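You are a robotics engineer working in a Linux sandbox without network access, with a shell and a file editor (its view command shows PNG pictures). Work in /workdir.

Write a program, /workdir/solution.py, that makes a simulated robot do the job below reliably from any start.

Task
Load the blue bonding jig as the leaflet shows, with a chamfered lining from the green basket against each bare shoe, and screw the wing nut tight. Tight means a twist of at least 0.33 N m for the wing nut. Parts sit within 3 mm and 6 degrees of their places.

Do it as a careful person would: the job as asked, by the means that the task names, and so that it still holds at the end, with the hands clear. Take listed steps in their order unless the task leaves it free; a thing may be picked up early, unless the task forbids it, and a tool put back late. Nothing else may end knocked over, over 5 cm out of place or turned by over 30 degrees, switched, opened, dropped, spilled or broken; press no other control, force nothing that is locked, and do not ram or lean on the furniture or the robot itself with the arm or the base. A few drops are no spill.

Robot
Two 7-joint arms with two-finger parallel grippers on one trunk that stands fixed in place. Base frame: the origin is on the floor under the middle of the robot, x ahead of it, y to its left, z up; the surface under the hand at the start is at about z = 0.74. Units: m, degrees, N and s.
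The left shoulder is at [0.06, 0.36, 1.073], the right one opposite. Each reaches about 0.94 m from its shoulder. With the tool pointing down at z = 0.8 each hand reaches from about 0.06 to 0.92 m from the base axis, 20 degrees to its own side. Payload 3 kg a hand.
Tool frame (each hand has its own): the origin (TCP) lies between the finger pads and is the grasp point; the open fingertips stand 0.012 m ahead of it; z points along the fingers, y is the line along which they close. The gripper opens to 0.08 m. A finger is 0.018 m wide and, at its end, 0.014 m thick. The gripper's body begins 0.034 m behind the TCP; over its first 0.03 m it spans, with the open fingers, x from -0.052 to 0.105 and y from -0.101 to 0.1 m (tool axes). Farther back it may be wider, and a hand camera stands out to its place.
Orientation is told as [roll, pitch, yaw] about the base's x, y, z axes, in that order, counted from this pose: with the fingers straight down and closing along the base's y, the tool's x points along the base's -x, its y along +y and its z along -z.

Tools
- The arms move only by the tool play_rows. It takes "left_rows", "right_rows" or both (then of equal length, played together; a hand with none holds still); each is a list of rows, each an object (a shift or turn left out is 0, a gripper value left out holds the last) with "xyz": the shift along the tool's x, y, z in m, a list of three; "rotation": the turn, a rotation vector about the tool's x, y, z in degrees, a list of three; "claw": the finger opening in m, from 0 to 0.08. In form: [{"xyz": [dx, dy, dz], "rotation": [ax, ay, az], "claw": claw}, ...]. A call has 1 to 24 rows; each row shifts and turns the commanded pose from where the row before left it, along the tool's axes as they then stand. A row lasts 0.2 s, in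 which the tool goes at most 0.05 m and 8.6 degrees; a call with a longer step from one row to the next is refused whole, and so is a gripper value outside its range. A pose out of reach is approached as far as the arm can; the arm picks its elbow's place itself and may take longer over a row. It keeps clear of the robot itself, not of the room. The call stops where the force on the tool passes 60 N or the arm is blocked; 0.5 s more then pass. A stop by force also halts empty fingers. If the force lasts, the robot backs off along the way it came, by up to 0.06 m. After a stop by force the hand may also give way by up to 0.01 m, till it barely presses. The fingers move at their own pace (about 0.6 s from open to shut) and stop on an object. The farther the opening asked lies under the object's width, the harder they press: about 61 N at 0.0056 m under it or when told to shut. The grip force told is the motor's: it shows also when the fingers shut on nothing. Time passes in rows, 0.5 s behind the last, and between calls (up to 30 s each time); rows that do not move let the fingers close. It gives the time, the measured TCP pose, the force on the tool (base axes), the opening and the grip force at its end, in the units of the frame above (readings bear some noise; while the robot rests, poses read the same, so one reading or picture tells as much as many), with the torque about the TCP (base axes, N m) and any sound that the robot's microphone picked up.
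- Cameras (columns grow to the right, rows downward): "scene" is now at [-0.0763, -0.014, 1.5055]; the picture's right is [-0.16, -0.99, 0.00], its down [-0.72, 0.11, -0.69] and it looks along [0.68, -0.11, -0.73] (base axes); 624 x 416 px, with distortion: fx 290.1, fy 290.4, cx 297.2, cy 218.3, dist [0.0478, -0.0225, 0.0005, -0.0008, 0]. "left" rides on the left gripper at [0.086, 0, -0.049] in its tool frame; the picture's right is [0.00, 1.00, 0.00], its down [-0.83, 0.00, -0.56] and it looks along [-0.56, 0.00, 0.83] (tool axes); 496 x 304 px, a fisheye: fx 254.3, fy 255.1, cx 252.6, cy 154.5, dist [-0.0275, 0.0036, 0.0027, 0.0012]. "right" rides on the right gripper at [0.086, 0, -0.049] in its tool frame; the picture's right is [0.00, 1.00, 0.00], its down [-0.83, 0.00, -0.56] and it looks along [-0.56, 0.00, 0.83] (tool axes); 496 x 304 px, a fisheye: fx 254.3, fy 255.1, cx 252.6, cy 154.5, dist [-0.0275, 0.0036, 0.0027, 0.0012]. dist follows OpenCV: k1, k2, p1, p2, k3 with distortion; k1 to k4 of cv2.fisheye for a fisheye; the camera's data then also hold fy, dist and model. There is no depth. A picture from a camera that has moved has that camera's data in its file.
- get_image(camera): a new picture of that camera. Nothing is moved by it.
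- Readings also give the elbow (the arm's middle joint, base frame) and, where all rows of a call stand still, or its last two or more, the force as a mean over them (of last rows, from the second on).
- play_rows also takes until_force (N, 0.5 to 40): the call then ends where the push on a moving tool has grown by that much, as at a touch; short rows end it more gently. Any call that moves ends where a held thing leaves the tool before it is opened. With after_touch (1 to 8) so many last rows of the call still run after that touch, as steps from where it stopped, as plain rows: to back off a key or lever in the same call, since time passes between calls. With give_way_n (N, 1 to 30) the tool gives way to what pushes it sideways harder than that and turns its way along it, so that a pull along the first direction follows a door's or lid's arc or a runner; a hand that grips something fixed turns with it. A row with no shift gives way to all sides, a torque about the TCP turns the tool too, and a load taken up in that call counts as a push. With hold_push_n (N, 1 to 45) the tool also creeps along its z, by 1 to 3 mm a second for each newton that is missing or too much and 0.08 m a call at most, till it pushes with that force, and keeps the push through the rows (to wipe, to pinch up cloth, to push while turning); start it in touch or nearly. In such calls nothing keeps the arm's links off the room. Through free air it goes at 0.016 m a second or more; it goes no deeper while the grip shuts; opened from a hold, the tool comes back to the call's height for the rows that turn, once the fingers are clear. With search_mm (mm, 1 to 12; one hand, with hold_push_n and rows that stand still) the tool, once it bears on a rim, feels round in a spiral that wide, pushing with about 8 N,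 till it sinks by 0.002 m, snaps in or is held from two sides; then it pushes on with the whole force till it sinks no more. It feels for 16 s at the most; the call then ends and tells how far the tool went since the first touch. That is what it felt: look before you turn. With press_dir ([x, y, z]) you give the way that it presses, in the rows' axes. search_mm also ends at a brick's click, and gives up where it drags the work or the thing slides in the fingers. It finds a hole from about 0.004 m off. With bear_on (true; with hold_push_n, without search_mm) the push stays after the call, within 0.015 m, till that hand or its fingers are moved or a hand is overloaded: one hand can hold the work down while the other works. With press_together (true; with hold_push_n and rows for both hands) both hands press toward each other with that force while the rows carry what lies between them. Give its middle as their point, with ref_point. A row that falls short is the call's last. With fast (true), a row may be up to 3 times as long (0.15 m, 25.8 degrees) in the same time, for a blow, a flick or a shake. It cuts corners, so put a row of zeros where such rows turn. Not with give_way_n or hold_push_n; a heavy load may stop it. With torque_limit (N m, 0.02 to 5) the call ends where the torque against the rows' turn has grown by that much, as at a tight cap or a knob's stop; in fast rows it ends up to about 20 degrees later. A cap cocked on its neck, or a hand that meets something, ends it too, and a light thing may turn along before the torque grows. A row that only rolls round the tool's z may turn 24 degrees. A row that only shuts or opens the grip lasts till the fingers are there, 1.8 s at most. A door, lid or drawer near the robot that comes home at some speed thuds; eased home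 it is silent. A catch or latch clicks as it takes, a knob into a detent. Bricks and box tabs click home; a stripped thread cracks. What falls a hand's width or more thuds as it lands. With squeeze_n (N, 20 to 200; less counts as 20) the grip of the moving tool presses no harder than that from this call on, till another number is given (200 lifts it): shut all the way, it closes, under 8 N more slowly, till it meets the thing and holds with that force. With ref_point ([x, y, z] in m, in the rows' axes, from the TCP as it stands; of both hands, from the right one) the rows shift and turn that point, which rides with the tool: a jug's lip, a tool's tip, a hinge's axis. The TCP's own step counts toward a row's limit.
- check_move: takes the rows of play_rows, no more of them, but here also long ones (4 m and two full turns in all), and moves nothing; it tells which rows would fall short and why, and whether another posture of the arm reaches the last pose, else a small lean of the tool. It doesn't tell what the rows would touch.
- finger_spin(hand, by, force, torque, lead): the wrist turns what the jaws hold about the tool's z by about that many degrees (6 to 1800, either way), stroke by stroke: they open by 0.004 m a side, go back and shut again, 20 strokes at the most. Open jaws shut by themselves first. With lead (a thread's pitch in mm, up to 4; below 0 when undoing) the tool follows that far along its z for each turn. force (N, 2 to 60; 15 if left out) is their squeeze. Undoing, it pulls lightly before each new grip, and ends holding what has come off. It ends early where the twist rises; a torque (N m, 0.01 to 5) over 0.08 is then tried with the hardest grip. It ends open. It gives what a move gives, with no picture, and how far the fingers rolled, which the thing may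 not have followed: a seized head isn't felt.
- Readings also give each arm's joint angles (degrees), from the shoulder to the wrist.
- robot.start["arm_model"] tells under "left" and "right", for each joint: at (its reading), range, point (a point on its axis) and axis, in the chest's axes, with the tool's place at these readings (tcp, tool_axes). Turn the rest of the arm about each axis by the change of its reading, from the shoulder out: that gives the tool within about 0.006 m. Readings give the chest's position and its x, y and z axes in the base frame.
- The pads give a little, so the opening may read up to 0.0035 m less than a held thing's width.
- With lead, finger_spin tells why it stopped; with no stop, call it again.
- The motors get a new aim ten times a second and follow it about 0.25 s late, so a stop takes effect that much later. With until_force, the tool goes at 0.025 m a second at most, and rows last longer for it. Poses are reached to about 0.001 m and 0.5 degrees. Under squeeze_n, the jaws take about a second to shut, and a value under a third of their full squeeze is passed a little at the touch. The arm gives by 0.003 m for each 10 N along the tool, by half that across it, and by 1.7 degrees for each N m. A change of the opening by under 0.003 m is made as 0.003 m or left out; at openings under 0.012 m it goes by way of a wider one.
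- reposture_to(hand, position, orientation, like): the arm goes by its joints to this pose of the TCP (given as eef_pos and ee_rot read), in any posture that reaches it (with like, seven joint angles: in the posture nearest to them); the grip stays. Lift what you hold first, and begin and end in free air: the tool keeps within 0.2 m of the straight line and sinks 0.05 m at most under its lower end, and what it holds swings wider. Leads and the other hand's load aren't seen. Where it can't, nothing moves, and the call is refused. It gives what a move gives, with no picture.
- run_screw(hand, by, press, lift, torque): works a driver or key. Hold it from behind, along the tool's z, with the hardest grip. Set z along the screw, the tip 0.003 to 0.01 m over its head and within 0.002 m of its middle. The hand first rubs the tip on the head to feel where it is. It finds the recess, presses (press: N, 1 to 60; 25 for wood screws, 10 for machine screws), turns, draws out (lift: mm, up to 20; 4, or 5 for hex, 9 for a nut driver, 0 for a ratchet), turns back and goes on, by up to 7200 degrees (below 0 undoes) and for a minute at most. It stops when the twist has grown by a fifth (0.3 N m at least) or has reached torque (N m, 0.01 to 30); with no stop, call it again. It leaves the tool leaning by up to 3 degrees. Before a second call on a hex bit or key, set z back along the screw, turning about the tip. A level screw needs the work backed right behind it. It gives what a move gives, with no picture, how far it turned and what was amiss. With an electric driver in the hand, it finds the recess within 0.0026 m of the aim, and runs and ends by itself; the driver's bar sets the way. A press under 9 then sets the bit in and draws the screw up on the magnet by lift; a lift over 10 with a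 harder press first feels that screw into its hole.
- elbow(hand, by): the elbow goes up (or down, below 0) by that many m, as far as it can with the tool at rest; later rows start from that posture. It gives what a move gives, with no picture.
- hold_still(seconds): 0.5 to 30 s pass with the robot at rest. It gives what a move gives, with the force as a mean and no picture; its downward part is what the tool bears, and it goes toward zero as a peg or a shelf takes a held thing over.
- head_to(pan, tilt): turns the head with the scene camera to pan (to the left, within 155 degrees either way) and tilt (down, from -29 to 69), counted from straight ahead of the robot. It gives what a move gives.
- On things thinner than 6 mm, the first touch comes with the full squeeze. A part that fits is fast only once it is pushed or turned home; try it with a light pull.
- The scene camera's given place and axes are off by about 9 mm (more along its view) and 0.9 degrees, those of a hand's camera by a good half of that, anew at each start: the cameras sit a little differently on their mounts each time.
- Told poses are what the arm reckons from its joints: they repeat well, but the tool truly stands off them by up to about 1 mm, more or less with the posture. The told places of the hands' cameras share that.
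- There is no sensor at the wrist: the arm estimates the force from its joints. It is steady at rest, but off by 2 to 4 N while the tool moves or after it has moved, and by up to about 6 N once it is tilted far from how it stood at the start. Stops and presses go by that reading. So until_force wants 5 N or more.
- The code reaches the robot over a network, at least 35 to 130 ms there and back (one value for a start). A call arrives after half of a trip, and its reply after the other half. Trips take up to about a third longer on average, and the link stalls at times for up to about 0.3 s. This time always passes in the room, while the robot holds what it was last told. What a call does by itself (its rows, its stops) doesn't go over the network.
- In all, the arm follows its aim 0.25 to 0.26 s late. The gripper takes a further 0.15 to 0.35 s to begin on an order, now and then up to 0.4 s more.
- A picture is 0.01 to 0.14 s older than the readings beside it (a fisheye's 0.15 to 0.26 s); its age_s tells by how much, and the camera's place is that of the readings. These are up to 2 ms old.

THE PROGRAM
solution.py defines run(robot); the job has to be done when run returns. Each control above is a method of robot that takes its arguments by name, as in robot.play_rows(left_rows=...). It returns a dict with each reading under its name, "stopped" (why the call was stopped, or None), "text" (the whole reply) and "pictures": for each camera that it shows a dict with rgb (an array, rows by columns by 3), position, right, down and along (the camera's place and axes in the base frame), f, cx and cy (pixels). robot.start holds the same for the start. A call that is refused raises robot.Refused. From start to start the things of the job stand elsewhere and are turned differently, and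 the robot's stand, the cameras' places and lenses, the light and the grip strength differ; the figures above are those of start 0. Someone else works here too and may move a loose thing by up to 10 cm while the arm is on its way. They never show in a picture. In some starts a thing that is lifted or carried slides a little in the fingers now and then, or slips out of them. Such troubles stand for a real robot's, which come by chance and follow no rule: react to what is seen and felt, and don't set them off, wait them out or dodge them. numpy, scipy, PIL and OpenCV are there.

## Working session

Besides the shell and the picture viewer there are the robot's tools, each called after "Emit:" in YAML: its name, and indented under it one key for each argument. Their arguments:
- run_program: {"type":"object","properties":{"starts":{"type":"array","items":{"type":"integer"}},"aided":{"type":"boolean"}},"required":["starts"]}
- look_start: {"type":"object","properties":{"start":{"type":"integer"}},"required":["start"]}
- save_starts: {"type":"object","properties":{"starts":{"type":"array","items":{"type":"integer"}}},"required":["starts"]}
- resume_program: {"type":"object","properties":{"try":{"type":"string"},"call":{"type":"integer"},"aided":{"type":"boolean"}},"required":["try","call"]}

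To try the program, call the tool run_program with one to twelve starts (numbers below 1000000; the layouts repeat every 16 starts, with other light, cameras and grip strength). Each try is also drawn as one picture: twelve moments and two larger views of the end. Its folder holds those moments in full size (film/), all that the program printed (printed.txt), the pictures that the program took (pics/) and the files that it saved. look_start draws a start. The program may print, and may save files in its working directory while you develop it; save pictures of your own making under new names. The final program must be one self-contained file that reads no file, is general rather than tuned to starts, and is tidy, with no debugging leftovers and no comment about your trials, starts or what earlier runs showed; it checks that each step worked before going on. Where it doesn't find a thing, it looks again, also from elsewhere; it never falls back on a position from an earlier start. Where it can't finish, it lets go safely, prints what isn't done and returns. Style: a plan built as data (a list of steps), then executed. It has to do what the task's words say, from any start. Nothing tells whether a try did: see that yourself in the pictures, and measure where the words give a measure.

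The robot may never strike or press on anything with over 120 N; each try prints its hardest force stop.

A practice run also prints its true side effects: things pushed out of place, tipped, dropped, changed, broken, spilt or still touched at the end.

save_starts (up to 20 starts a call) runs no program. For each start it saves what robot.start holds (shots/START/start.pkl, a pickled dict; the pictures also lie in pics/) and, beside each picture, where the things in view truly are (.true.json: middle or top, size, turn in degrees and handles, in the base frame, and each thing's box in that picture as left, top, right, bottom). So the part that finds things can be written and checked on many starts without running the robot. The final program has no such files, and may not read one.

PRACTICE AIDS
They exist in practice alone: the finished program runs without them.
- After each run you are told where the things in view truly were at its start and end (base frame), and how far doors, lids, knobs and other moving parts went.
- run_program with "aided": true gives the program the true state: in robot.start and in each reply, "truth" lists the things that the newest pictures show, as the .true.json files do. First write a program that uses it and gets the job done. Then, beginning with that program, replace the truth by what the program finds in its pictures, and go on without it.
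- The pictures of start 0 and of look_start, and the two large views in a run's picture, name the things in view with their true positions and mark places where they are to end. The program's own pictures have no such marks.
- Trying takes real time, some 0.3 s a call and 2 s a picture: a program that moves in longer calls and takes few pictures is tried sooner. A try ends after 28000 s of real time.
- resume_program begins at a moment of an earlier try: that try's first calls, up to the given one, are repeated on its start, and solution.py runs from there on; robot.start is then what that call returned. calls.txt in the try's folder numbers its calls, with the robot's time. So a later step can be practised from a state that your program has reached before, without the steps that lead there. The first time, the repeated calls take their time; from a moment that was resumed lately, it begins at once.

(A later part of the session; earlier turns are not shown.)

```bash
cd /workdir && sed -n 341,659p dev/p8_job.py; cat dev/p9_run.py; cat dev/lg.py dev/c97.py
```

```text
        clouds = [(points, margin / 2) for points, margin in self.bench.clouds(without=thing, margin=1.5)]
        stroke = cache(lambda push, angles: self.stroke(thing, push, tool_pose((0, 0, 0), *angles), clouds))

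        @cache
        def best_angles(push):
            options = [(0.1 * (abs(pitch) + abs(roll)), (yaw, pitch, roll))
                       for yaw in np.degrees(np.arctan2(push.by[1], push.by[0])) + np.arange(0, 360, 15)
                       for pitch in (0, 10, -10, 22, -22, 32) for roll in (0, 10, -10, 20, -20, 23, -23, 26, -26)]
            return cheapest(options, lambda angles: stroke(push, angles)[0])

        def effort(push):
            cost = best_angles(push)[0] + 30 * sum(map(push.is_like, self.pushes))
            return cost + outlook(*push.by) if np.isfinite(cost) else cost

        if push := cheapest([(push.cost, push) for push in pushes], effort)[1]:
            self.make_stroke(thing, push, *stroke(push, best_angles(push)[1])[1])
        return push is not None

    def make_stroke(self, thing, push, hand, poses, openings):
        print("DBG shove", thing.kind.name, hand.side, push.drags, push.by / MM, openings[[0, -1]], as_six(poses[0])[:3], yaw_and_tilt(poses[0]))
        self.pushes.append(push)
        self.use(hand)
        self.travel(hand, raised(poses[0], 25), opening=openings[0])
        if hand.lower(25) < 1:
            if push.drags:
                slowly = np.repeat(range(len(poses)), [9] + [2] * (len(poses) - 1))
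                hand.play([poses[i] for i in slowly], openings[slowly], hold_push_n=TOUCH,
                          press_dir=(-poses[0][2, :3]).tolist())
                hand.aim = hand.pose
            else:
                hand.play([hand.aim @ inv(poses[0]) @ pose for pose in poses], until_force=TOUCH)
            print("DBG shoved", (hand.pose - poses[-1])[:3, 3] / MM, hand.force, hand.opening)
            thing.pose = shift(*push.by) @ thing.pose
        hand.move(raised(hand.aim, HOVER), stride=NEAR_STRIDE)
        hand.grip(OPEN)

    def make_room(self, part, seats):
        """For a part that no hand can take, shift the basket, or else push the part toward where a hand can."""
        bench = self.bench

        @cache
        def outlook(*by):
            pushed = lambda count: replace(part, pose=shift(*np.multiply(count, by)) @ part.pose)
            return 20 * next((count for count in (1, 2) if self.way_for([pushed(count)], seats)), 3) - 20

        bench.lose(part)
        if self.shove(bench.basket, bench.basket_ways(part)):
            bench.loose = [other for other in bench.loose if not bench.in_basket(other.middle, RIM_OUTSIDE)]
            self.find_basket()
        else:
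            self.shove(bench.astray, bench.ways_out(part), outlook)

    # ------------------------------------------------------------ taking and putting

    def approach(self, kind, seats):
        """Bring a hand over a part that is still where it was seen; returns its way and if that leads to the jig."""
        for _ in range(5):
            parts = self.find(kind)
            if not (found := self.way_for(parts, seats)):
                self.make_room(parts[0], seats)
                raise Trouble(f"no hand can bring the {kind.name} to its seat")
            way, direct = found
            self.way, hand, grip, part = way, way.hand, way.grip, way.part
            self.use(hand)
            before = part.pose
            self.travel(hand, raised(way.grasp, HOVER), opening=grip.opening)
            if self.bench.look_again(hand.look(), part):
                way.grasp, moved = part.pose @ inv(before) @ way.grasp, max(misfit(kind, part.pose, before))
                if moved < 1 or (moved < 15 and np.isfinite(self.grasp_cost(hand, grip, part, way.grasp))):
                    return way, direct
        raise Trouble(f"the {kind.name} is not where it was seen")

    def pick(self, way):
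        """Take a part; from here on its place counts as unknown, till it is seen again."""
        hand, grip, part, name = way.hand, way.grip, way.part, way.part.kind.name
        hold = inv(part.pose) @ way.grasp
        top = (part.cloud[:, 2].max() - lowest(way.grasp, hand_boxes(grip.opening))) / MM
        hand.move(raised(way.grasp, top + 5), stride=15)
        self.bench.lose(part)
        if not self.bench.look_closely(hand.look(), part):
            raise Trouble(f"the {name} has moved")
        hand.trim(raised(part.pose @ hold, top + 3))
        left = hand.lower((hand.pose[2, 3] - (part.pose @ hold)[2, 3]) / MM)
        print("DBG grasp off", as_six(inv(part.pose @ hold) @ hand.pose), left)
        if left > 1.5:
            raise Trouble(f"the fingers met something at the {name}")
        hand.grip(grip.width - 8, HARD if grip in part.kind.grips else part.kind.squeeze)
        print("DBG width", hand.opening)
        if not grip.holds(hand.opening):
            raise Trouble(f"the grip missed the {name}")
        self.holding = True
        hand.move(raised(hand.aim, 22), stride=5)
        self.check_hold(way)

    def check_hold(self, way):
        """Feel whether the part is still in the fingers; if not, it lies on the way since it was last felt."""
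        part, now = self.bench.astray, way.hand.pose @ way.held
        if not way.grip.holds(way.hand.opening):
            part.pose, self.holding = shift(*(now - part.pose)[:3, 3] / 2) @ part.pose, False
            raise Trouble(f"the {part.kind.name} slipped from the fingers")
        part.pose = now

    def carry_to(self, way, height):
        load = carry(way.held, way.part.kind.shape.points)
        self.travel(way.hand, raised(way.seat @ inv(way.held), height), load)
        self.check_hold(way)

    def see_hold(self, way):
        """Measure how the part sits in the fingers; returns the view and whether the part shows in it."""
        view = way.hand.look()
        held = self.bench.held_in(view, way.part.kind, way.grip)
        way.held = way.held if held is None else held
        return view, held is not None

    def line_up(self, way, aside):
        """Measure the held part against the jig and bring it just over its seat; returns the tool's seated pose."""
        hand, kind = way.hand, way.part.kind
        for _ in range(3):
            view, seen = self.see_hold(way)
            if not seen:
                raise Trouble(f"the {kind.name} is not seen in the fingers")
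            jig = self.bench.jig_in(view, [(kind.shape, view.tool @ way.held)])
            goal = level(jig) @ inv(self.bench.jig) @ way.seat @ inv(way.held) @ shift(*aside)
            off = as_six(inv(goal) @ raised(hand.pose, (goal[2, 3] - hand.pose[2, 3]) / MM))
            print("DBG line up", as_six(inv(self.bench.jig) @ jig), off)
            if np.linalg.norm(off[:3]) < 4 and np.linalg.norm(off[3:]) < 4:
                break
            hand.move(raised(goal, kind.entry + 8), stride=NEAR_STRIDE)
        hand.trim(raised(goal, kind.entry + 3))
        self.check_hold(way)
        return goal

    def feel_in(self, way):
        """Lower a held part onto its seat, again a little aside if it catches; returns the tool's seated pose."""
        hand, kind = way.hand, way.part.kind
        for aside in FEELERS[:, ::-1] if kind is LININGS else FEELERS:
            goal = self.line_up(way, aside)
            above = lambda: (hand.pose[2, 3] - goal[2, 3]) / MM
            end = THREAD_LENGTH - 3 if kind is NUTS else self.release(way.grip, way.part, goal)[1] + 0.3
            hand.lower(above() - end, until=TOUCH if kind is NUTS else FIRM_TOUCH)
            print("DBG lowered", end, above(), hand.force)
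            if above() < (THREAD_LENGTH + 2.2 if kind is NUTS else max(kind.fall, end + 1.2) + 0.8):
                return goal
            hand.move(raised(goal, kind.entry + 8), stride=5)
        raise Trouble(f"the {kind.name} does not go onto its seat")

    def let_go(self, hand, grip):
        hand.grip(grip.loose)
        self.holding = False
        hand.move(raised(hand.aim, 15), stride=5, opening=grip.loose)
        hand.move(raised(hand.aim, HOVER - 15), opening=OPEN)

    def set_aside(self, way):
        """Set the part down on the table, to take it anew."""
        hand = way.hand
        self.carry_to(way, 30)
        self.see_hold(way)
        goal = way.seat @ inv(way.held)
        hand.move(raised(goal, 28), stride=NEAR_STRIDE)
        hand.lower(28 - self.release(way.grip, way.part, goal)[1])
        self.bench.tilted += [way.seat] if lean(way.seat) > 1 else []
        self.let_go(hand, way.grip)

    def fetch(self, kind, seats):
        """Take a part with a grip that brings it to a free seat; on the way it may be set down and taken anew."""
        for _ in range(4):
            way, direct = self.approach(kind, self.bench.free_seats(kind, seats))
            self.pick(way)
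            if direct:
                self.carry_to(way, kind.entry + 9)
                return way
            self.set_aside(way)
        raise Trouble(f"no grip brings the {kind.name} to its seat")

    def confirm(self, hand, kind, seat):
        """Check, from more sides if in doubt, that a part sits on its seat; one seen off it counts as loose again."""
        bench, target, views = self.bench, carry(seat, kind.shape.middle), []
        facing, side = yaw_of(hand.aim) - hand.bearing(target), -np.copysign(80, hand.twist(hand.aim))
        for turned in (0, side, -side):
            if turned:
                pose = self.viewpoint(hand, target, 0.16, facing + turned, 5)[1]
                if pose is None:
                    continue
                self.travel(hand, pose, opening=OPEN)
            views.append(hand.look())
            part, (distance, angle) = bench.seated_in(views, kind, seat)
            print("DBG seated", kind.name, round(part.quality, 2), as_six(inv(seat) @ part.pose), distance, angle)
            seated = part.quality > 0.45 and distance < 3.5 and angle < 4.2
            if seated and (turned or not kind.perches):
                break
        if not seated:
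            if part.quality > 0.6:
                bench.add(part)
            raise Trouble(f"the {kind.name} is not on its seat")
        bench.placed.append(Part(kind, seat, part.quality))
        bench.astray, bench.tilted = None, []

    def load(self, kind, seats):
        """Put a part on a free seat; one that has fallen onto it stays, and one caught on a rib is pushed home."""
        for part, seat in itertools.product(self.find(kind), self.bench.free_seats(kind, seats)):
            off = max(misfit(kind, part.pose, seat))
            if off < 3.5 or (kind.perches and off < 14 and 3 < lean(part.pose) < 10
                             and self.shove(part, self.bench.ways_home(part))):
                self.bench.lose(part)
                self.confirm(self.active, kind, seat)
                return
        way = self.fetch(kind, seats)
        self.feel_in(way)
        self.let_go(way.hand, way.grip)
        self.confirm(way.hand, kind, way.seat)

    # ------------------------------------------------------------ the wing nut

    def start_thread(self, kind, seats):
        """Set the nut on the stud, unless it has fallen onto it, and give it its first turn under a light push."""
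        for part in self.find(kind):
            if self.bench.from_stud(part.pose[:3, 3]) < 3 * MM and lean(part.pose) < 5:
                self.bench.lose(part)
                self.confirm(self.active, kind, level(part.pose))
                return
        way = self.fetch(kind, seats)
        hand = way.hand
        seated = self.feel_in(way)[2, 3]
        stud, start, stroke = (hand.pose @ way.held)[:3, 3], raised(hand.aim, -1.5), hand.twist(hand.aim) + 90
        hand.play([about(stud, turn(z=-angle)) @ raised(start, -PITCH * angle / 360)
                   for angle in np.linspace(0, stroke, int(stroke / SWING) + 2)], torque_limit=JAMMED)
        print("DBG nut started", (hand.pose[2, 3] - seated) / MM, hand.force, hand.moment)
        nut = shift(*way.seat[:3, 3]) @ shift(z=hand.pose[2, 3] - seated) @ turn(z=heading(hand.pose @ way.held))
        self.let_go(hand, way.grip)
        self.confirm(hand, kind, nut)

    def tighten(self):
        """Turn the nut, half a turn a stroke, till the twist has risen twice at the same place."""
        hand, bench, nut = self.active, self.bench, self.bench.placed[-1]
        seat, wide = bench.jig @ shift(z=NUT_SEAT * MM), BY_THE_WINGS.opening
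        tools = [nut.pose @ turn(z=angle) @ BY_THE_HUB.pose for angle in (0, 180)]
        tool = min(tools, key=lambda pose: abs(hand.twist(pose) - 40))
        self.travel(hand, raised(tool, 24), opening=wide)
        if hand.lower((hand.pose[2, 3] - tool[2, 3]) / MM) > 2:
            raise Trouble("the fingers met something at the wing nut")
        hand.trim(tool)
        height, stops = (nut.pose[2, 3] - seat[2, 3]) / MM, 0
        while stops < 2:
            if height < -4.5:
                raise Trouble("the wing nut does not come tight")
            hand.grip(0)
            if not BY_THE_HUB.holds(hand.opening):
                raise Trouble("the grip missed the wing nut")
            before = hand.twist(hand.pose)
            stopped = hand.roll(60 if stops else before + 90, 2.6 if stops else 23 if height > 4 else SWING,
                                PITCH * (height > 0), torque_limit=TIGHT)
            stroke = before - hand.twist(hand.pose)
            print("DBG stroke", round(height, 1), round(stroke), hand.force, hand.moment, round(hand.opening, 1))
            if stopped and "torque" not in stopped:
                raise Trouble(f"the turn was held up: {stopped}")
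            height -= PITCH * stroke / 360
            stops = 0 if not stopped else stops + 1 if stroke < 15 else 1
            nut.pose = about(seat[:3, 3], turn(z=-stroke)) @ raised(nut.pose, -PITCH * stroke / 360)
            if stops < 2 and hand.twist(hand.pose) < -45:
                hand.grip(wide)
                hand.roll(-180)
        self.let_go(hand, BY_THE_WINGS)
        bench.placed.remove(nut)
        part, (distance, _) = bench.seated_in([hand.look()], NUTS, seat)
        bench.placed.append(part)
        print("DBG tight", round(part.quality, 2), as_six(inv(seat) @ part.pose), distance)
        if height > 3 and (part.quality < 0.45 or distance > 3):
            raise Hopeless("the wing nut jams before it is down")

    # ------------------------------------------------------------ carrying out the plan

    def recover(self):
        """After a trouble: set down what the hand still holds, and bring the hand into free air."""
        hand, way, holding = self.active, self.way, self.holding
        self.way, self.holding = None, False
        self.failures += [way] if way else []
        if hand is None:
            return
        if holding:
            self.bench.astray.pose = hand.pose @ way.held
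        hand.move(raised(hand.aim, 10 if holding else 0), stride=5)
        if holding and way.grip.holds(hand.opening):
            self.unwind(hand)
            seats = (self.best_seat(hand, way.grip, way.part, places, hand.twist(hand.aim))[1]
                     for places in self.bench.free_places(way.part))
            way.seat = next((seat for seat in seats if seat is not None), way.part.pose)
            self.set_aside(way)
        else:
            hand.grip(way.grip.opening if way else hand.opening + 14)
            hand.move(at_least(raised(hand.aim, 5), self.bench.table + 0.11), stride=NEAR_STRIDE)

    def carry_out(self, action, *arguments):
        """Do one step of the plan, with new attempts after troubles; returns whether it is done."""
        troubled = False
        for _ in range(ATTEMPTS):
            try:
                if troubled:
                    self.recover()
                getattr(self, action)(*arguments)
                self.way = None
                return True
            except self.troubles as trouble:
                print(f"Trouble: {trouble}.")
                troubled = True
                if isinstance(trouble, Hopeless):
                    break
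        return False

    def withdraw(self):
        """Let go of everything and put the arm aside."""
        for _ in range(3):
            try:
                self.recover()
                if self.active:
                    self.unwind(self.active)
                    self.travel(self.active, self.active.park, opening=OPEN)
                return
            except self.troubles as trouble:
                print(f"Trouble: {trouble}.")


def run(robot):
    job, steps = Job(robot), list(PLAN)
    while steps and job.carry_out(*steps[0][1:]):
        print(f"Done: {steps.pop(0)[0]}.")
    job.withdraw()
    for words, *_ in steps:
        print(f"Not done: {words}.")
from dv import *
exec(open('/workdir/dev/devrun.py').read()); del print
class Fake:
    Refused=KeyError
    def __init__(s,start): s.start=start
class Run:
    def __init__(s,name):
        s.name=name
        d=pickle.load(open(glob.glob(f'/workdir/runs/{name}/log.pkl')[0],'rb')); s.log,s.states=d['log'],d['states']
        s.start=unstrip(s.log[0][2])
    def job(s,step=None):
        j=Job(Fake(s.start)); load_state(j,s.states[max(s.states) if step is None else step][1]); return j
    def pics(s): return [i for i,l in enumerate(s.log) if l[0]=='get_image']
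    def view(s,i,step=None):
        j=s.job(step); side=s.log[i][1]['camera']; r=unstrip(s.log[i][2])
        if side=='scene': return View(r['pictures'][side])
        h=[h for h in j.hands if h.side==side][0]
        k=i
        while side+'_grip_width' not in s.log[k][2]: k-=1
        h.read(s.log[k][2])
        class R:
            def get_image(self,camera): return r
        h.robot=R(); return h.look()
    def show(s,ids,out='/workdir/v/a.png',cols=2,scale=1.6,crop=None,g=1.2):
        ims=[]
        for i in ids:
            p=list(unstrip(s.log[i][2])['pictures'].values())[0]['rgb'][:,:,::-1]
            if s.log[i][1].get('camera')!='scene': p=p[::-1,::-1]
            else: p=cv2.resize(p,(496,304))
            if crop: p=p[crop[1]:crop[3],crop[0]:crop[2]]
            p=cv2.resize(gain(p,g),None,fx=scale,fy=scale,interpolation=cv2.INTER_CUBIC); cv2.putText(p,str(i),(4,18),0,0.6,(0,255,255),2); ims.append(p)
        mont(ims,out,cols,1,False)
from lg import *
np.set_printoptions(precision=1,suppress=True,linewidth=170)
r=Run('067_start139'); j=r.job(1); guess=j.bench.jig; print('guess',as_six(guess)); ims=[]; n=0
for i in r.pics()[1:9]:
    v=r.view(i,1)
    if not n:
        plate=find_blue_plate(v,Map(guess[:3,3],0.16,0.002),guess[2,3]); guess=guess if plate is None else plate
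    s,jig=spot_jig(v,guess,[],(0,90,180,270) if not n else (0,))
    alls=[round(spot_jig(v,guess,[],(q,))[0],2) for q in (0,90,180,270)]
    print(i,round(s,2),as_six(jig),round(heading(guess)),[float(a) for a in alls])
    if s>0.6: guess=level(jig); n+=1
    im=cv2.resize(gain(v.rgb[:,:,::-1],1.3),None,fx=1.6,fy=1.6,interpolation=cv2.INTER_CUBIC)
    pts=expected_edges(v,JIG,jig,[],900)[0]
    for q in v.project(pts): cv2.circle(im,tuple((q*1.6+0.3).round().astype(int)),0,(0,255,0),-1)
    c=v.project(jig[None,:3,3])[0]*1.6; ims.append(cv2.getRectSubPix(im,(430,400),tuple(c)))
mont(ims,'/workdir/v/a.png',4,1,False)
```

```bash
cd /workdir && cat dev/p6_kinds.py
```

```text
# ---------------------------------------------------------------- the parts and the plan

def slacks(leans=(0,), twists=(0,), offsets=(0,)):
    """Ways for a hand to stand off its grip, which the part takes up as the fingers shut: their costs and motions."""
    both_ways = lambda values: sorted({sign * value for value in values for sign in (1, -1)})
    errors = np.array([(0, y, 0, a, 0, c) for a, c, y in itertools.product(*map(both_ways, (leans, twists, offsets)))])
    return 0.12 * np.abs(errors).sum(1), np.array([about(FINGERTIP * MM * UP, nudge(error)) for error in errors])


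EXACT = slacks()


@dataclass(eq=False)
class Grip:
    """A hold on a part (mm)."""
    pose: np.ndarray                # the tool's pose in the part's frame
    width: float                    # the opening with the part between the pads
    opening: float                  # the opening before the grip
    cost: float
    slack: tuple

    @property
    def loose(self):
        return min(max(self.width + 7, 14), OPEN)

    def holds(self, opening):
        return max(self.width - 4, 0.8) < opening < self.width + 3


def from_above(place, yaws, width, opening, cost=0.0, pitches=(0, 8, -8, 16, -16, 24, 32), slack=EXACT):
    """Grips on an upright part, with the fingertips' lowest corner near a place."""
    tips = lambda pitch: (place + 6 * abs(np.sin(np.radians(pitch))) * UP) * MM
    return [Grip(tool_pose(tips(pitch), yaw, pitch) @ shift(z=-FINGERTIP * MM), width, opening,
                 cost + 0.1 * abs(pitch), slack) for yaw in yaws for pitch in pitches]


def all_round(place, rotation, depth, width, opening, cost, slack=EXACT, asides=(0,)):
    """Grips from all sides of a line (the y axis after a rotation), with the fingertips reaching past it by depth."""
    frame = nudge([*place, *rotation])
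    return [Grip(frame @ turn(z=yaw) @ turn(y=pitch) @ shift(aside * MM, 0, (depth - FINGERTIP) * MM),
                 width, opening, cost + abs(aside) / 4, slack)
            for yaw in (0, 180) for aside in asides for pitch in np.arange(0, 360, 7.5)]


@dataclass(eq=False)
class Kind:
    """A sort of part: how it looks, how it is gripped and how it is let go (mm, degrees)."""
    name: str
    shape: Shape
    period: int                     # it looks the same after this turn; 0 if it is round
    hues: list                      # the ranges of yellowness and redness of each of its colours
    tint: tuple                     # weights of the tints in which it stands out from the ground
    grips: tuple = ()               # holds with which it can be put on the jig
    other_grips: tuple = ()         # holds with which it can only be moved to a better place
    squeeze: float = HARD           # the force (N) of these holds; a hard one can shoot a light part away
    graze: float = 0.0              # how much closer than usual the fingertips may come to what it lies on
    entry: float = 0.0              # the height over its seat at which it can first touch the jig
    fall: float = 0.0               # the greatest height over its seat at which it may be let go
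    floors: tuple = (0,)            # the heights over the table at which it is looked for
    lookalikes: tuple = ()          # changes of its pose after which it looks nearly the same
    perches: tuple = ()             # the turns with which it can be caught over its seat
    rests: tuple = ()               # the tilts at which it can lie after a fall, other than upright
    tilts: tuple = ()               # the tilts at which it is set down to right it, the better ones first

    def __post_init__(self):
        self.spins = np.array([turn(z=angle) for angle in range(0, 360, self.period or 15)])

    def spun(self, pose):
        """The poses at which it looks just as at this one."""
        return pose @ self.spins

    def headings(self, tilt, step):
        """A tilt, turned in steps about the vertical as far as that makes it look different."""
        return [turn(z=yaw) @ tilt for yaw in range(0, (self.period or 1) if abs(tilt[2, 2]) > 0.99 else 360, step)]

    def lying(self, turned):
        """Its pose after a turn, with its middle over the origin and its lowest point on the ground."""
        return shift(*-carry(turned, self.shape.middle)[:2], -carry(turned, self.shape.points)[:, 2].min()) @ turned


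@dataclass(eq=False)
class Part:
    kind: Kind
    pose: np.ndarray
    quality: float = 0.0
    tumbled: bool = False           # its height and tilt are not known from the floor that it stands on

    @property
    def middle(self):
        return carry(self.pose, self.kind.shape.middle)

    @property
    def body(self):
        return self.kind.shape, self.pose

    @property
    def cloud(self):
        return carry(self.pose, self.kind.shape.cloud)

    @property
    def freedom(self):
        """How far a fit may be expected to shift and turn it (base axes)."""
        spin = 4 if self.kind.period else 0.01
        return np.array([3, 3, 3, 4, 4, 4] if self.tumbled else [3, 3, 0.4, 0.01, 0.01, spin])

    def overlap(self, other):
        """The share of this part that, seen from above, lies on the other."""
        return np.mean(cKDTree(other.cloud[:, :2]).query(self.cloud[:, :2])[0] < 2 * MM)


GREY, BRASS = [((-0.2, 0.25), (-0.14, 0.17))], [((0.33, 1.9), (-0.03, 0.42))]
ORANGE, DARK_RED = [((0.18, 1.05), (0.04, 0.46))], [((0.04, 0.3), (0.14, 0.5))]
LEANS, BASKET_FLOOR = (0, 5, 10, 14, 18, 23), 3.0
BY_THE_HUB, = from_above((0, 0, 3), [0], 20.3, 36, pitches=[0])
BY_THE_WINGS, = from_above((0, 0, 7), [90], 48.6, 62, 1, pitches=[0])


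def shoes():
    low, high = (from_above((30.3, 0, z), (0, 180), 76, OPEN, cost) for z, cost in ((10.5, 0), (14.5, 1.5)))
    by_the_ends = [grip for depth in (6, 3, 0)
                   for grip in all_round((30.3, 0, 9.75), (0, 0, 0), depth, 76, OPEN, 4 - depth / 3)]
    by_the_faces = all_round((37.3, 0, 9.75), (90, 0, 0), 3, 19.5, 36, 2, slacks((0, 12)))
    across = [grip for angle in (0, 25, -25) for depth in (1, -4)
              for grip in all_round((*polar(37, angle), 9.75), (0, 0, angle + 90), depth, 23.4, 38, 3 - depth / 2,
                                    slacks((0, 12)))[::2]]
    return Kind("shoe", SHOE, 360, GREY, (0.2, 0, 0), low + high, by_the_ends + by_the_faces + across,
                entry=16.1, fall=9.5, lookalikes=[shift(z=SHOE_HEIGHT * MM) @ turn(x=180)],
                rests=[turn(y=90), turn(y=-90)],
                tilts=[turn(y=a) for a in (30, -30, 37.5, -37.5, 90, -90, 105, -105, 180)])


def by_the_wall(places, leans):
    """Grips on a lining's wall at these angles along it; those with its longer end before the camera cost less."""
    return [grip for angle in places for yaw in (90, -90)
            for z, opening, cost in ((11, 22, 0), (11.5, 12.5, 1.5), (14.5, 10, 4))
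            for grip in from_above((*polar(51.7, angle), z), [angle + yaw], 4.5, opening,
                                   cost + abs(angle) * (0.06 if angle * yaw > 0 else 0.14),
                                   (0, 6, 12, 18, -6, -12, 24), slacks(leans))]


def linings():
    ends, edgewise = (12, -12, 22, -22), (90, 0, 0)
    loosely_by_the_wall = from_above((51.7, 0, 11), (90, -90), 4.5, 70, 8, (6, 15, 24),
                                     slacks((0, 10, 18), (0, 20, 35), (0, 12, 22)))
    by_the_edges = all_round((51, 0, 9.6), edgewise, 4, 19.2, 32, 3, slacks(LEANS[:3]))
    loosely_by_the_edges = all_round((51, 0, 9.6), edgewise, 4, 19.2, OPEN, 8,
                                     slacks((0, 10, 16, 22), (0, 20, 35, 48), (0, 10, 18, 26)))
    squarely, askew = (32, 4, slacks(LEANS[:4])), (50, 8, slacks((0, 10, 16), (20, 35)))
    near_an_end = [grip for angle in (20, -20) for manner in (squarely, askew)
                   for grip in all_round((*polar(51, angle), 9.6), edgewise, 2, 19.2, *manner)]
    by_the_ends = [grip for depth in (6, 3)
                   for grip in all_round((43, 0, 9.6), (0, 0, 0), depth, 58.8, 68, 5 - depth / 3, slacks(LEANS[:3]))]
    return Kind("lining", LINING, 360, ORANGE + DARK_RED, (0, 0.6, 1.4),
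                by_the_wall([0], LEANS) + by_the_wall(ends, LEANS[:2]),
                by_the_wall(ends, LEANS[2:]) + loosely_by_the_wall + by_the_edges + loosely_by_the_edges + near_an_end
                + by_the_ends, GENTLE, entry=19.5, fall=11.5, floors=(BASKET_FLOOR,),
                lookalikes=[turn(z=along_arc) for along_arc in range(-18, 19) if abs(along_arc) > 1],
                perches=[turn(z=side * along_arc) @ turn(x=side * slope) for side in (1, -1)
                         for along_arc, slope in ((3, 4.5), (5, 7.5), (9, 7.5))],
                rests=[turn(y=90), turn(y=-90)],
                tilts=[turn(y=a) for a in (-15, 15, -22.5, 90)]
                + [turn(y=90) @ turn(z=a) for a in (75, -75, 90, -90, 97.5, -97.5, 180)])


def cones():
    leaning = from_above((0, 0, 18.5), [0], 29.5, 44, 1, slack=slacks([10]))
    by_the_flange = all_round((0, 0, 14.5), (0, 0, 0), 4, 57.4, 70, 2)
    return Kind("spreader cone", CONE, 0, GREY, (0, 0, 0), from_above((0, 0, 18.5), [0], 29.5, 44),
                leaning + by_the_flange, entry=44.2, fall=20, rests=[turn(y=180)],
                tilts=[turn(y=a) for a in (30, 60, 82.5, 90, 95, 180)])


def washers():
    on_its_rest = from_above((0, 0, -4), [0], 29, 44)
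    on_the_table = from_above((0, 0, 0.4), [0], 29, 44, 4, (0, 8, -8, 16, -16, 24))
    by_the_tips = [grip for z, tilt in ((0.4, 0), (0.4, 5), (1.2, 0), (2, 0))
                   for grip in from_above((0, 0, z), [0], 29, 36, 5 + 3 * z, (0, 8, -8, 14, -14), slacks([tilt]))]
    return Kind("washer", WASHER, 0, GREY, (-0.2, -0.3, 0), on_its_rest + on_the_table, by_the_tips, GENTLE,
                graze=1.7, entry=18.2, fall=9, floors=(12, 0))


def nuts():
    by_the_hub, by_a_wing = from_above((0, 0, 3), [0], 20.3, 36), from_above((19, 0, 15), (0, 180), 3.8, 18, 4)
    by_the_wings = [grip for depth, cost in ((6, 2), (3.5, 5))
                    for grip in all_round((0, 0, 13), (0, 0, 90), depth, 48.6, 59, cost, slacks(LEANS[:2]), (0, 4, -4))]
    by_the_faces = all_round((0, 0, 5.15), (90, 0, 0), -2, 10.3, 20, 6)
    return Kind("wing nut", NUT, 180, BRASS, (0, 1.2, 0), [BY_THE_HUB, BY_THE_WINGS],
                by_the_hub + by_a_wing + by_the_wings + by_the_faces, GENTLE, entry=14.2, fall=8,
                rests=[turn(y=a) @ turn(z=b) for a, b in ((125, 90), (90, 70), (90, 110))],
                tilts=[turn(y=a) @ turn(z=90) for a in (15, 30, 38, 42, 46, 125, 110)])


SHOES, LININGS, CONES, WASHERS, NUTS = shoes(), linings(), cones(), washers(), nuts()
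RINGS = Kind("clamp ring", RING, 0, GREY, (-0.4, 0, 0), from_above((0, 57.6, 4.5), (0, 180), 6.3, 24),
             entry=19.5, fall=18.5)
BASKETS = Kind("basket", BASKET, 180, [((-9, 9), (-9, 9))], (0, 0, 0))

CONE_SEAT, WASHER_SEAT, NUT_SEAT, THREAD_LENGTH, PITCH = 7.0, 33.3, 37.0, 10.0, 1.5
JAMMED, TIGHT = 0.5, 1.25           # N m as the arm reads it, which may be some 0.5 N m off
ROUND_THE_JIG = [turn(z=station) for station in STATIONS]
ON_THE_WASHER = [shift(z=NUT_SEAT * MM) @ turn(z=angle) for angle in range(0, 180, 15)]

PLAN = [
    ("find the jig", "get_bearings"),
    ("find the parts", "take_stock"),
    ("put the first shoe on its pins", "load", SHOES, ROUND_THE_JIG),
    ("put the second shoe on its pins", "load", SHOES, ROUND_THE_JIG),
    ("put the third shoe on its pins", "load", SHOES, ROUND_THE_JIG),
    ("lay the clamp ring round the shoes", "load", RINGS, [shift()]),
    ("stand the first lining between a shoe and the ring", "load", LININGS, ROUND_THE_JIG),
    ("stand the second lining between a shoe and the ring", "load", LININGS, ROUND_THE_JIG),
    ("stand the third lining between a shoe and the ring", "load", LININGS, ROUND_THE_JIG),
    ("put the spreader cone on the stud", "load", CONES, [shift(z=CONE_SEAT * MM)]),
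    ("put the washer on the cone", "load", WASHERS, [shift(z=WASHER_SEAT * MM)]),
    ("start the wing nut on its thread", "start_thread", NUTS, ON_THE_WASHER),
    ("screw the wing nut tight", "tighten"),
]
```

```bash
cd /workdir && cat dev/p7_bench.py
```

```text
# ---------------------------------------------------------------- what is known of the bench

TABLE_GUESS, BASKET_HEIGHT, SHOVE, LEEWAY = 0.74, 76.0, 30.0, 44.0
SURE, GOOD, FAIR = 1.45, 1.17, 0.92
BASKET_CORE, RIM_INSIDE, RIM_OUTSIDE = (0.045, 0.04), (0.137, 0.090), (0.149, 0.102)
BASKET_WALLS = MM * np.vstack(
    [np.c_[wall, np.full(len(wall), z)] for z in (10, 25, 40, 55, 66, 76)
     for wall in [np.vstack(rounded(116 + z * 0.32, 70 + z * 0.3, 25))[::7]]]
    + [np.c_[rim, np.full(len(rim), z)] for z in (66, 76) for rim in [np.vstack(rounded(147, 100, 28))[::7]]])


def level(pose):
    return shift(*pose[:3, 3]) @ turn(z=heading(pose))


def misfit(kind, pose, wanted):
    """How far a part is from a pose: the distance of its middle (mm) and the angle (degrees) that matters."""
    off = inv(wanted) @ pose
    angle = np.hypot(lean(off), wrap(heading(off), kind.period) if kind.period else 0)
    return np.linalg.norm(carry(off, kind.shape.middle) - kind.shape.middle) / MM, angle


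def likeliest(views, part, others, freedom):
    """Of a part's fitted pose and those that it is easily mistaken for, the one that the views bear out best."""
    def support(pose):
        return np.mean([Match(v, v.pose, part.kind.shape, pose, [*others, *v.fingers], 2.0).support() for v in views])

    poses = [(support(part.pose), part.pose)]
    if poses[0][0] > 0.4:
        for rival in sorted((part.pose @ change for change in part.kind.lookalikes), key=support)[-3:]:
            rival = refine_in_all(views, part.kind.shape, rival, others, freedom, (2, 1.5))[0]
            poses.append((support(rival) - 0.02, rival))
    return max(poses, key=lambda pose: pose[0])


@dataclass(eq=False)
class Push:
    """A stroke of the fingertips that shifts a thing."""
    cost: float
    place: tuple                # where their lowest point meets it
    by: np.ndarray
    drags: bool = False         # they press on it from above, rather than against its side

    def is_like(self, other):
        return np.linalg.norm(np.r_[self.place, self.by] - np.r_[other.place, other.by]) < 6 * MM


class Bench:
    """The jig, the table, the parts on both, and the other things that the hands must keep off."""

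    def __init__(self):
        self.jig, self.table, self.basket, self.rest = None, TABLE_GUESS, None, None
        self.boards, self.loose, self.placed = [], [], []
        self.ground = []            # places that are known to be on the table
        self.tilted = []            # the poses other than upright at which the part in work has been set down
        self.astray = None          # a part that has left its known place, where it was last seen or felt
        self.homes = {}             # where the basket and the washer's rest stood before anything was pushed

    # ------------------------------------------------------------ room

    def set_jig(self, pose):
        self.jig, self.table = level(pose), pose[2, 3] - (PLATE_THICK + 0.4) * MM

    def from_stud(self, points):
        return np.linalg.norm(points[..., :2] - self.jig[:2, 3], axis=-1)

    def bodies(self, without=None):
        """What may hide a thing from a camera."""
        return [(JIG, self.jig)] + [part.body for part in self.placed + self.loose if part is not without]

    def clouds(self, without=None, margin=0.0):
        """What a hand must keep off, each with its margin; the jig with its load comes last."""
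        clouds = [(board, 12.0) for board in self.boards]
        if self.basket not in (None, without):
            clouds.append((carry(self.basket.pose, BASKET_WALLS), 4.0))
        if self.rest is not None:
            clouds.append((carry(self.rest, REST.cloud), 0.7))
        clouds += [(p.cloud, 1.5) for p in self.loose if p is not without]
        work = [carry(self.jig, JIG.cloud)] + [p.cloud for p in self.placed if p is not without]
        return [(points, max(least, margin)) for points, least in clouds + [(np.vstack(work), 0.7)]]

    def solids(self, without=None):
        return np.vstack([points for points, _ in self.clouds(without)])

    def floor(self, point):
        """The height of the table or, within the basket, of its bottom."""
        return self.table + BASKET_FLOOR * MM * self.in_basket(point)

    def table_cost(self, tool, boxes):
        """What it costs to have the hand this low; infinite where it comes too close to the table."""
        body = (lowest(tool, BODY_BOXES) - self.table) / MM
        return 0.1 * max(45 - body, 0) if body > 8 and lowest(tool, boxes) > self.floor(tool[:3, 3]) + MM else np.inf

    def in_basket(self, points, half=(0.122, 0.076)):
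        return np.all(np.abs(carry(inv(self.basket.pose), points)[..., :2]) < half, -1)

    def screened(self, points, eye):
        """The share of the points that the basket's wall hides from an eye."""
        heights, rim = points[..., 2:], self.table + BASKET_HEIGHT * MM
        at_rim = points + (eye - points) * np.clip((rim - heights) / (eye[2] - heights), 0, 1)
        return np.mean(np.where(self.in_basket(points), ~self.in_basket(at_rim, RIM_INSIDE),
                                self.in_basket(at_rim, RIM_OUTSIDE)))

    def behind_boards(self, point):
        """Whether a point lies beyond the line of a leaflet's foot, as seen from the jig before it."""
        for start, *_, end in (board[board[:, 2] < self.table + MM] for board in self.boards):
            back = np.cross(UP, end - start) / np.linalg.norm(end - start)
            if self.from_stud((start + end) / 2) < 0.6 and (self.jig[:3, 3] - start) @ back < -0.15:
                if (point - start) @ back > -0.005:
                    return True
        return False

    def spots_round(self, place):
        """Spots on the table to look at, those nearest to a place first."""
        spots = np.r_[place[:2], self.table] + grid(450, 450, 0, step=150)
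        spots = sorted(spots, key=lambda spot: np.linalg.norm(spot - place) + 0.1 * self.from_stud(spot))
        return [spot for spot in spots if self.from_stud(spot) < 0.55 and not self.behind_boards(spot)]

    def free_seats(self, kind, seats):
        """The seats that hold no part of this kind yet, those next to the basket first."""
        taken = [part.pose for part in self.placed if part.kind is kind]
        seats = [seat for seat in self.jig @ seats if all(misfit(kind, pose, seat)[0] > 15 for pose in taken)]
        return sorted(seats, key=lambda seat: np.linalg.norm(carry(seat, kind.shape.middle) - self.basket.middle))

    def free_places(self, part):
        """Lists of poses at which a part could be set down, well inside the table and clear of other things."""
        kind = part.kind
        hollows = [carry(self.basket.pose, grid(100, 60, 0, step=20)), *(ring.middle for ring in self.known(RINGS))]
        taken = cKDTree(np.vstack([self.solids(without=part), *hollows])[:, :2])
        ground = np.vstack([*self.ground, carry(self.jig, JIG.points), carry(self.basket.pose, BASKET_WALLS)])
        hull = cv2.convexHull(ground[:, :2].astype(np.float32))
        spots = np.r_[self.jig[:2, 3], self.table] + grid(240, 240, 0, step=15)
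        inland = np.array([cv2.pointPolygonTest(hull, tuple(spot[:2]), True) for spot in spots])
        room = taken.query(spots[:, :2])[0] - np.linalg.norm(kind.shape.points - kind.shape.middle, axis=1).max()
        merit = np.minimum(room, 0.06) + 0.6 * np.minimum(inland, 0.05) - 0.2 * self.from_stud(spots)
        merit[(room < 0.008) | (inland < -0.01) | (self.from_stud(spots) > 0.24)] = -np.inf
        best = []
        while len(best) < 3 and np.isfinite(merit.max()):
            best.append(spots[merit.argmax()])
            merit[np.linalg.norm(spots - best[-1], axis=1) < 0.09] = -np.inf
        for tilt, spot in itertools.product([UPRIGHT, *kind.tilts], best):
            poses = [shift(*spot) @ kind.lying(turned) for turned in kind.headings(tilt, 30)]
            yield [pose for pose in poses if abs(pose[0, 2]) < 0.6
                   and not any(np.allclose(pose[:3, :3], used[:3, :3]) for used in self.tilted)]

    def stays_home(self, shape, pose, by):
        """Whether the basket or the washer's rest would still be close to its place after a shift."""
        return np.linalg.norm(pose[:3, 3] + by - self.homes.setdefault(shape, pose[:3, 3])) < LEEWAY * MM

    def ways_out(self, part):
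        """The pushes that give a part more room."""
        others, cloud, middle = cKDTree(self.solids()), part.cloud, part.middle
        inland = self.basket.pose if self.in_basket(middle) else self.jig
        bearers = [(shape, pose) for shape, pose in (self.basket.body, (REST, self.rest))
                   if pose is inland or (pose is not None and np.linalg.norm(middle - pose[:3, 3]) < 0.04)]
        nearest = lambda point: cloud[np.linalg.norm((cloud - point)[:, :2], axis=1).argmin()]
        tops = [nearest(middle), nearest(0.35 * middle + 0.65 * nearest(inland[:3, 3]))]
        arched = part.kind is LININGS and part.pose[2, 0] > 0.7
        for angle in heading(inland) + np.arange(0, 360, 30):
            by = turn(z=angle)[:3, 0] * SHOVE * MM
            room = [others.query(cloud + 2 * MM * UP + share * by)[0].min() / MM for share in np.linspace(0, 1, 5)]
            inward = (inland[:3, 3] - middle) @ by / np.linalg.norm(inland[:3, 3] - middle) / MM
            toward_wall = self.in_basket(middle) and inward < SHOVE / 3 and not self.in_basket(middle + by, BASKET_CORE)
            if (min(room) < min(room[0], 3) - 1 or toward_wall
                    or not all(self.stays_home(*bearer, 0.75 * by) for bearer in bearers)):
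                continue
            cost = 0.4 * max(45 - room[-1], 0) + 0.25 * (SHOVE - inward)
            ahead, aside, _ = carry(turn(z=-angle), cloud - middle).T / MM
            rear = middle + ahead[abs(aside) < 6].min() / SHOVE * by
            if not (arched and abs(part.pose[:3, 1] @ by) > 0.7 * SHOVE * MM):      # the fingers would ride up its back
                yield Push(cost, (*rear[:2], cloud[:, 2].min() + 1.8 * MM), by)
                yield Push(cost + 4, (*rear[:2], cloud[abs(aside) < 6, 2].max() - 4 * MM), by)
            for top in tops:
                if part.kind is not NUTS and not self.in_basket(np.array([top, top - 2.4 * by])).all():
                    yield Push(cost + 12, (*top[:2], cloud[:, 2].max() + 2 * MM), by, drags=True)

    def basket_ways(self, part):
        """The push that takes the basket away from a part beside it or else back to its place, if it meets nothing."""
        basket, others = self.basket.pose, self.solids(without=self.basket)
        if self.in_basket(part.middle):
            by = carry(inv(basket), self.homes.get(BASKET, basket[:3, 3]))
            by[abs(by) < max(*abs(by), 0.018)] = 0
        else:
            beside = self.in_basket(part.middle, np.add(RIM_OUTSIDE, 0.11))
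            by = np.array([0, beside * np.copysign(LEEWAY - 4, -carry(inv(basket), part.middle)[1]), 0]) * MM
        place = carry(basket, (*-np.sign(by[:2]) * np.add(RIM_OUTSIDE, 0.021), (BASKET_HEIGHT - 12) * MM))
        by = basket[:3, :3] @ by
        room = cKDTree(others[~self.in_basket(others)]).query(carry(basket, BASKET_WALLS) + by)[0].min()
        if by.any() and room > 0.008 and self.stays_home(BASKET, basket, by):
            yield Push(0.0, place, by)

    def ways_home(self, lining):
        """The push, just over the shoes, that brings the raised end of a lining down from a rib."""
        side = np.sign(lining.pose[2, 1])
        end = level(lining.pose) @ turn(z=34.6 * side) @ shift(x=52 * MM)
        yield Push(0.0, (*end[:2, 3], self.jig[2, 3] + (SHOE_HEIGHT + 2) * MM), -20 * MM * side * end[:3, 1])

    # ------------------------------------------------------------ parts that lie about

    def known(self, kind):
        if kind is BASKETS:
            return [self.basket] if self.basket.quality else []
        return [part for part in self.loose if part.kind is kind]

    def lose(self, part):
        self.loose.remove(part)
        self.astray = replace(part)

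    def can_lie(self, part):
        """Whether a part touches the table or another thing, without being sunk into the table or the loaded jig."""
        cloud, cells = part.cloud, carry(part.pose, part.kind.shape.cells)
        over_table = cloud[:, 2].min() - self.table
        share = lambda points, shape, pose: np.mean(shape.holds(carry(inv(pose), points)))
        if (over_table < -5 * MM or share(cloud + 4 * MM * UP, JIG, self.jig) > 0.04
                or sum(share(cells, *other.body) for other in self.placed) > 0.2):
            return False
        return over_table < 6 * MM or cKDTree(self.solids()).query(cloud)[0].min() < 6 * MM

    def judge(self, view, part, match, others):
        """The quality of a part's fit, which is 0 if too little shows or its hue is wrong."""
        kind = part.kind
        thing, ground = colours(view, *part.body, others)
        standing_out = np.dot(kind.tint, thing - ground)
        too_pale = kind.hues != GREY and standing_out < 0.25 * any(kind.tint)
        if match.count < 0.35 * len(kind.shape.points) or not has_hue(thing, kind.hues) or too_pale:
            return 0.0
        outline = best_shift([view], kind.shape, [part.pose], np.zeros((1, 3)), others)[0]
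        return match.support() + outline + 0.5 * np.clip(standing_out, 0, 1)

    def fit(self, views, guess, others, reaches):
        """Fit a part in some views and judge it."""
        pose, matches = refine_in_all(views, *guess.body, others, guess.freedom, reaches)
        if guess.kind.lookalikes:
            pose = likeliest(views, replace(guess, pose=pose), others, guess.freedom)[1]
            matches = refine_in_all(views, guess.kind.shape, pose, others, guess.freedom, ())[1]
        part = replace(guess, pose=pose)
        qualities = [self.judge(view, part, match, others) for view, match in zip(views, matches)]
        part.quality = np.mean(sorted(qualities)[-2:])
        return part

    def examine(self, view, guess, span, others):
        """Fit a part within span (mm) of a guess."""
        turns = (0, -6, 6, -12, 12) if guess.kind.period and guess.kind is not BASKETS else (0,)
        pose = best_shift([view], guess.kind.shape, [about(guess.middle, turn(z=a)) @ guess.pose for a in turns],
                          grid(span, span, 0, step=span / 8), others)[1]
        return self.fit([view], replace(guess, pose=pose), others, (3, 2, 1.5))

    def notice(self, view, kind):
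        """Add the parts of this kind that a view shows standing on the table or in the basket."""
        centre = view.pose[:3, 3] + view.pose[:3, 2] * (self.table - view.pose[2, 3]) / view.pose[2, 2]
        area = Map(centre, 0.27, 0.004 if kind is BASKETS else 0.0015)
        yaws = np.arange(0, kind.period, {LININGS: 7.5, SHOES: 7.5, BASKETS: 3}.get(kind, 15)) if kind.period else [0]
        for floor in kind.floors:
            for pose in scan(view, area, kind.shape, kind.tint, self.table + floor * MM, yaws,
                             {LININGS: 7, SHOES: 5, BASKETS: 1}.get(kind, 3)):
                guess = Part(kind, pose)
                if kind is LININGS and not self.in_basket(guess.middle):
                    continue
                part = self.examine(view, guess, 12, [])
                if part.quality > GOOD and np.linalg.norm(part.middle - view.pose[:3, 3]) < 0.42:
                    rest = self.rest_in([view], part.middle, 4, [part.body]) if kind is WASHERS and floor else None
                    part.quality += 0.3 * (rest is not None)
                    self.add(part)
                    if rest is not None and part in self.loose:
                        self.rest = rest
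                        return

    def notice_fallen(self, views, spot):
        """Add the part that has gone astray if the views show it near a spot, whichever way up and whatever on."""
        kind, others, found = self.astray.kind, self.bodies(), []
        space, quality = Space(views, spot, others, kind.hues), lambda part: part.quality

        def try_at(pose):
            part = self.fit(views, Part(kind, pose, tumbled=True), others, (4, 3, 2, 1.5))
            if all(np.linalg.norm(part.middle - p.middle) > 0.012 for p in self.placed + self.loose if p.kind is kind):
                found.append(part)

        for leanings in ([UPRIGHT], *([turn(*polar(angle, way)) for way in range(0, 360, 60)] for angle in (18, 38))):
            first = len(found)
            for tilt in (UPRIGHT, *kind.rests):
                poses = [kind.lying(turned) for leaning in leanings for turned in kind.headings(leaning @ tilt, 10)]
                count = 4 if len(poses) == 1 else 1
                places = [place for pose in poses for place in space.best_places(kind.shape, pose, count)]
                for _, pose in sorted(places, key=lambda place: -place[0])[:4]:
                    try_at(pose)
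            for part in sorted(found[first:], key=quality)[-2:]:
                if 0.5 < part.quality < SURE:
                    try_at(best_turn(views, *part.body, (12, 8, 8, 5, 5, 3), grid(3, 3, 3, step=1.5), others))
            part = max(filter(self.can_lie, found), key=quality, default=None)
            print("DBG fallen", *(f"{p.quality:.2f} {(p.middle / MM).round()} {lean(p.pose):.0f}{'' if self.can_lie(p) else '!'};" for p in sorted(found, key=lambda p: -p.quality)[:3]))
            if part and part.quality > SURE:
                break
        if part and part.quality > GOOD:
            self.add(self.settled(part))

    def settled(self, part):
        """A part that is seen on the bare floor, at just the tilt that it must have there; any other as it is."""
        kind, floor = part.kind, self.floor(part.middle)
        for rest, pose in itertools.product((UPRIGHT, *kind.rests), kind.spun(part.pose)):
            up = pose[:3, :3] @ rest[2, :3]
            if up[2] > np.cos(np.radians(4.5)) and part.cloud[:, 2].min() < floor + 1.2 * MM:
                turned = turn(*np.degrees(np.cross(up, UP))) @ pose
                return Part(kind, shift(*part.middle[:2], floor) @ kind.lying(turned), part.quality)
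        return part

    def add(self, part):
        """Keep a sighting, unless a better one or the loaded jig has its place."""
        if part.kind is BASKETS:
            self.basket = part
            return
        rivals = [other for other in self.loose
                  if max(other.overlap(part), part.overlap(other)) > (0.5 if part.tumbled or other.tumbled else 0.2)]
        rank = lambda p: p.quality + 0.45 * (p.kind is CONES)        # the cone's top looks like the washer
        on_plate = np.abs(carry(inv(self.jig), part.middle)[:2]).max() < PLATE * MM
        if (all(rank(other) < rank(part) for other in rivals) and (part.tumbled or not on_plate)
                and not self.behind_boards(part.middle)):
            self.loose = [other for other in self.loose if other not in rivals] + [part]
            self.ground.append(part.middle)
            if self.astray and self.astray.kind is part.kind and all(other.kind is not part.kind for other in rivals):
                self.astray = None

    def measure_basket(self, views):
        pose = self.basket.pose
        pose = best_shift(views, BASKET, [pose], grid(80, 6, 0, step=2) @ pose[:3, :3].T)[1]
        basket = self.fit(views, Part(BASKETS, pose), [], (3, 2, 1.5))
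        print("DBG basket", len(views), round(basket.quality, 2), basket.middle[:2] / MM, heading(basket.pose), as_six(inv(self.basket.pose) @ basket.pose))
        if basket.quality > GOOD:
            self.basket = basket

    def rest_in(self, views, place, span, others, otherwise=None):
        """The pose of the washer's rest, if the views show it within span (mm) of a place."""
        poses = [shift(*place[:2], self.table) @ turn(z=yaw) for yaw in range(0, 180, 6)]
        pose = best_shift(views, REST, poses, grid(span, span, 0, step=2), others, blur=1.5)[1]
        pose, matches = refine_in_all(views, REST, pose, others, [2, 2, 0.4, 0.01, 0.01, 3], (3, 2, 1.5))
        return pose if np.mean([match.support() for match in matches]) > 0.52 else otherwise

    def look_again(self, view, part):
        """Bring a part's pose up to date; returns whether it is still there."""
        kind = part.kind
        seen = self.examine(view, part, 10, self.bodies(without=part))
        print("DBG again", kind.name, round(seen.quality, 2), as_six(inv(part.pose) @ seen.pose))
        if seen.quality < FAIR:
            self.lose(part)
            return False
        part.pose, part.quality = seen.pose, seen.quality
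        if kind is WASHERS and part.middle[2] > self.table + 10 * MM:
            self.rest = self.rest_in([view], part.middle, 4, [part.body], self.rest)
        for other in self.loose:
            if other is not part and np.linalg.norm(other.middle - part.middle) < 0.05:
                seen = self.examine(view, other, 6, self.bodies(without=other))
                other.pose = seen.pose if seen.quality > GOOD else other.pose
        return True

    def look_closely(self, view, part):
        """Fit a part once more, just before the grip; returns whether it is still there, as far as can be seen."""
        if self.screened(part.cloud, view.pose[:3, 3]) > 0.25:
            return True
        others, freedom = self.bodies(without=part), np.minimum(part.freedom, 1)
        pose, match = refine(view, *part.body, others, freedom, (7, 5, 3, 2, 1.5))
        print("DBG close", round(match.support(), 2), match.count, as_six(inv(part.pose) @ pose))
        if match.support() > 0.5:
            part.pose = pose
        return match.support() > 0.4

    # ------------------------------------------------------------ parts in the hand and on the jig

    def jig_in(self, view, others):
        """The jig as this view has it, which takes up the arm's error at this pose."""
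        others = [part.body for part in self.placed + self.loose] + others
        pose, match = refine(view, JIG, self.jig, others, [1.0, 1.0, 0.5, 0.15, 0.15, 0.3], (4, 3, 2, 1.5))
        return pose if match.count > 150 and match.support() > 0.45 else self.jig

    def held_in(self, view, kind, grip):
        """The pose in the tool of a part that may have slid or turned in its grip; None if it is not seen there."""
        shape, tool, others = kind.shape, view.tool, self.bodies()
        pad, gripped = tool @ shift(z=8 * MM), tool @ inv(grip.pose)
        slid = lambda x, pose: pad @ nudge(x) @ inv(pad) @ pose

        def fitted(start, doubt):
            x, (match,) = fit_edges(lambda x: [(view, view.pose, shape, slid(x, start), others + view.fingers)],
                                    [0.7, 0.4, 0.7, 1.5, 2.0, 1.5], (4, 3, 2, 1.5))
            sideways = as_six(inv(pad) @ slid(x, start) @ inv(gripped) @ pad)[0]
            print("DBG held", round(match.support(), 2), match.count, as_six(inv(pad) @ slid(x, start) @ inv(gripped) @ pad))
            return match.support() - doubt * (1 + abs(sideways)), slid(x, start)

        overhang = carry(inv(grip.pose), shape.middle)[1]
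        sags = np.sign(overhang) * np.arange(0, 19, 2) if abs(overhang) > 0.03 else [0]
        fits = [fitted(gripped, 0)]
        for twist in (0, 4, -4, 8, -8):
            poses = [slid([0, 0, 0, sag, swing, twist], gripped)
                     for sag in sags for swing in (0, -3, 3, -6, 6, -10, 10, -18, 18)]
            pose = best_shift([view], shape, poses, (grid(2, 1, 4) + 3 * MM * UP) @ tool[:3, :3].T, others)[1]
            fits.append(fitted(pose, 0.05))
            if max(support for support, _ in fits) > 0.76:
                break
            pose = best_turn([view], shape, pose, (4, 3, 2, 1), grid(1, 1, 1) @ tool[:3, :3].T, others)
            fits.append(fitted(pose, 0.05))
        support, pose = max(fits, key=lambda fit: fit[0])
        if kind is LININGS:
            fits = [likeliest([view], Part(kind, start), others, np.ones(6)) for start in (fits[0][1], pose)]
            support, pose = max([(support + 0.05, pose), *fits], key=lambda fit: fit[0])
        return inv(tool) @ pose if support > 0.4 else None

    def seated_in(self, views, kind, seat):
        """The part near a seat as some views show it, and how far it is from that seat; the last view is a new one."""
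        others, view = self.bodies(), views[-1]
        if kind is NUTS:
            poses = [seat @ turn(z=angle) for angle in range(0, 180, 4)]
            turned = best_shift([view], NUT, poses, grid(2, 2, 2), others, blur=1.5)[1]
            seat = seat @ turn(z=heading(inv(seat) @ turned))
        view.pose = self.jig @ inv(level(self.jig_in(view, [(kind.shape, seat)]))) @ view.pose
        perched = [best_shift(views, kind.shape, [seat @ perch], grid(4, 4, 6) + 5 * MM * UP, others)[1]
                   for perch in (UPRIGHT, *kind.perches)]
        fits, freedom = [], [1.5, 1.5, 1.5, 2, 2, 2 if kind.period else 0.01]
        for start in (seat, *perched):
            pose, matches = refine_in_all(views, kind.shape, start, others, freedom, (4, 3, 2, 1.5))
            fits.append(Part(kind, pose, np.mean([match.support() for match in matches]), tumbled=True))
        part = max(fits, key=lambda fit: fit.quality + 0.03 * (fit is fits[0]))
        return part, misfit(kind, part.pose, seat)
```

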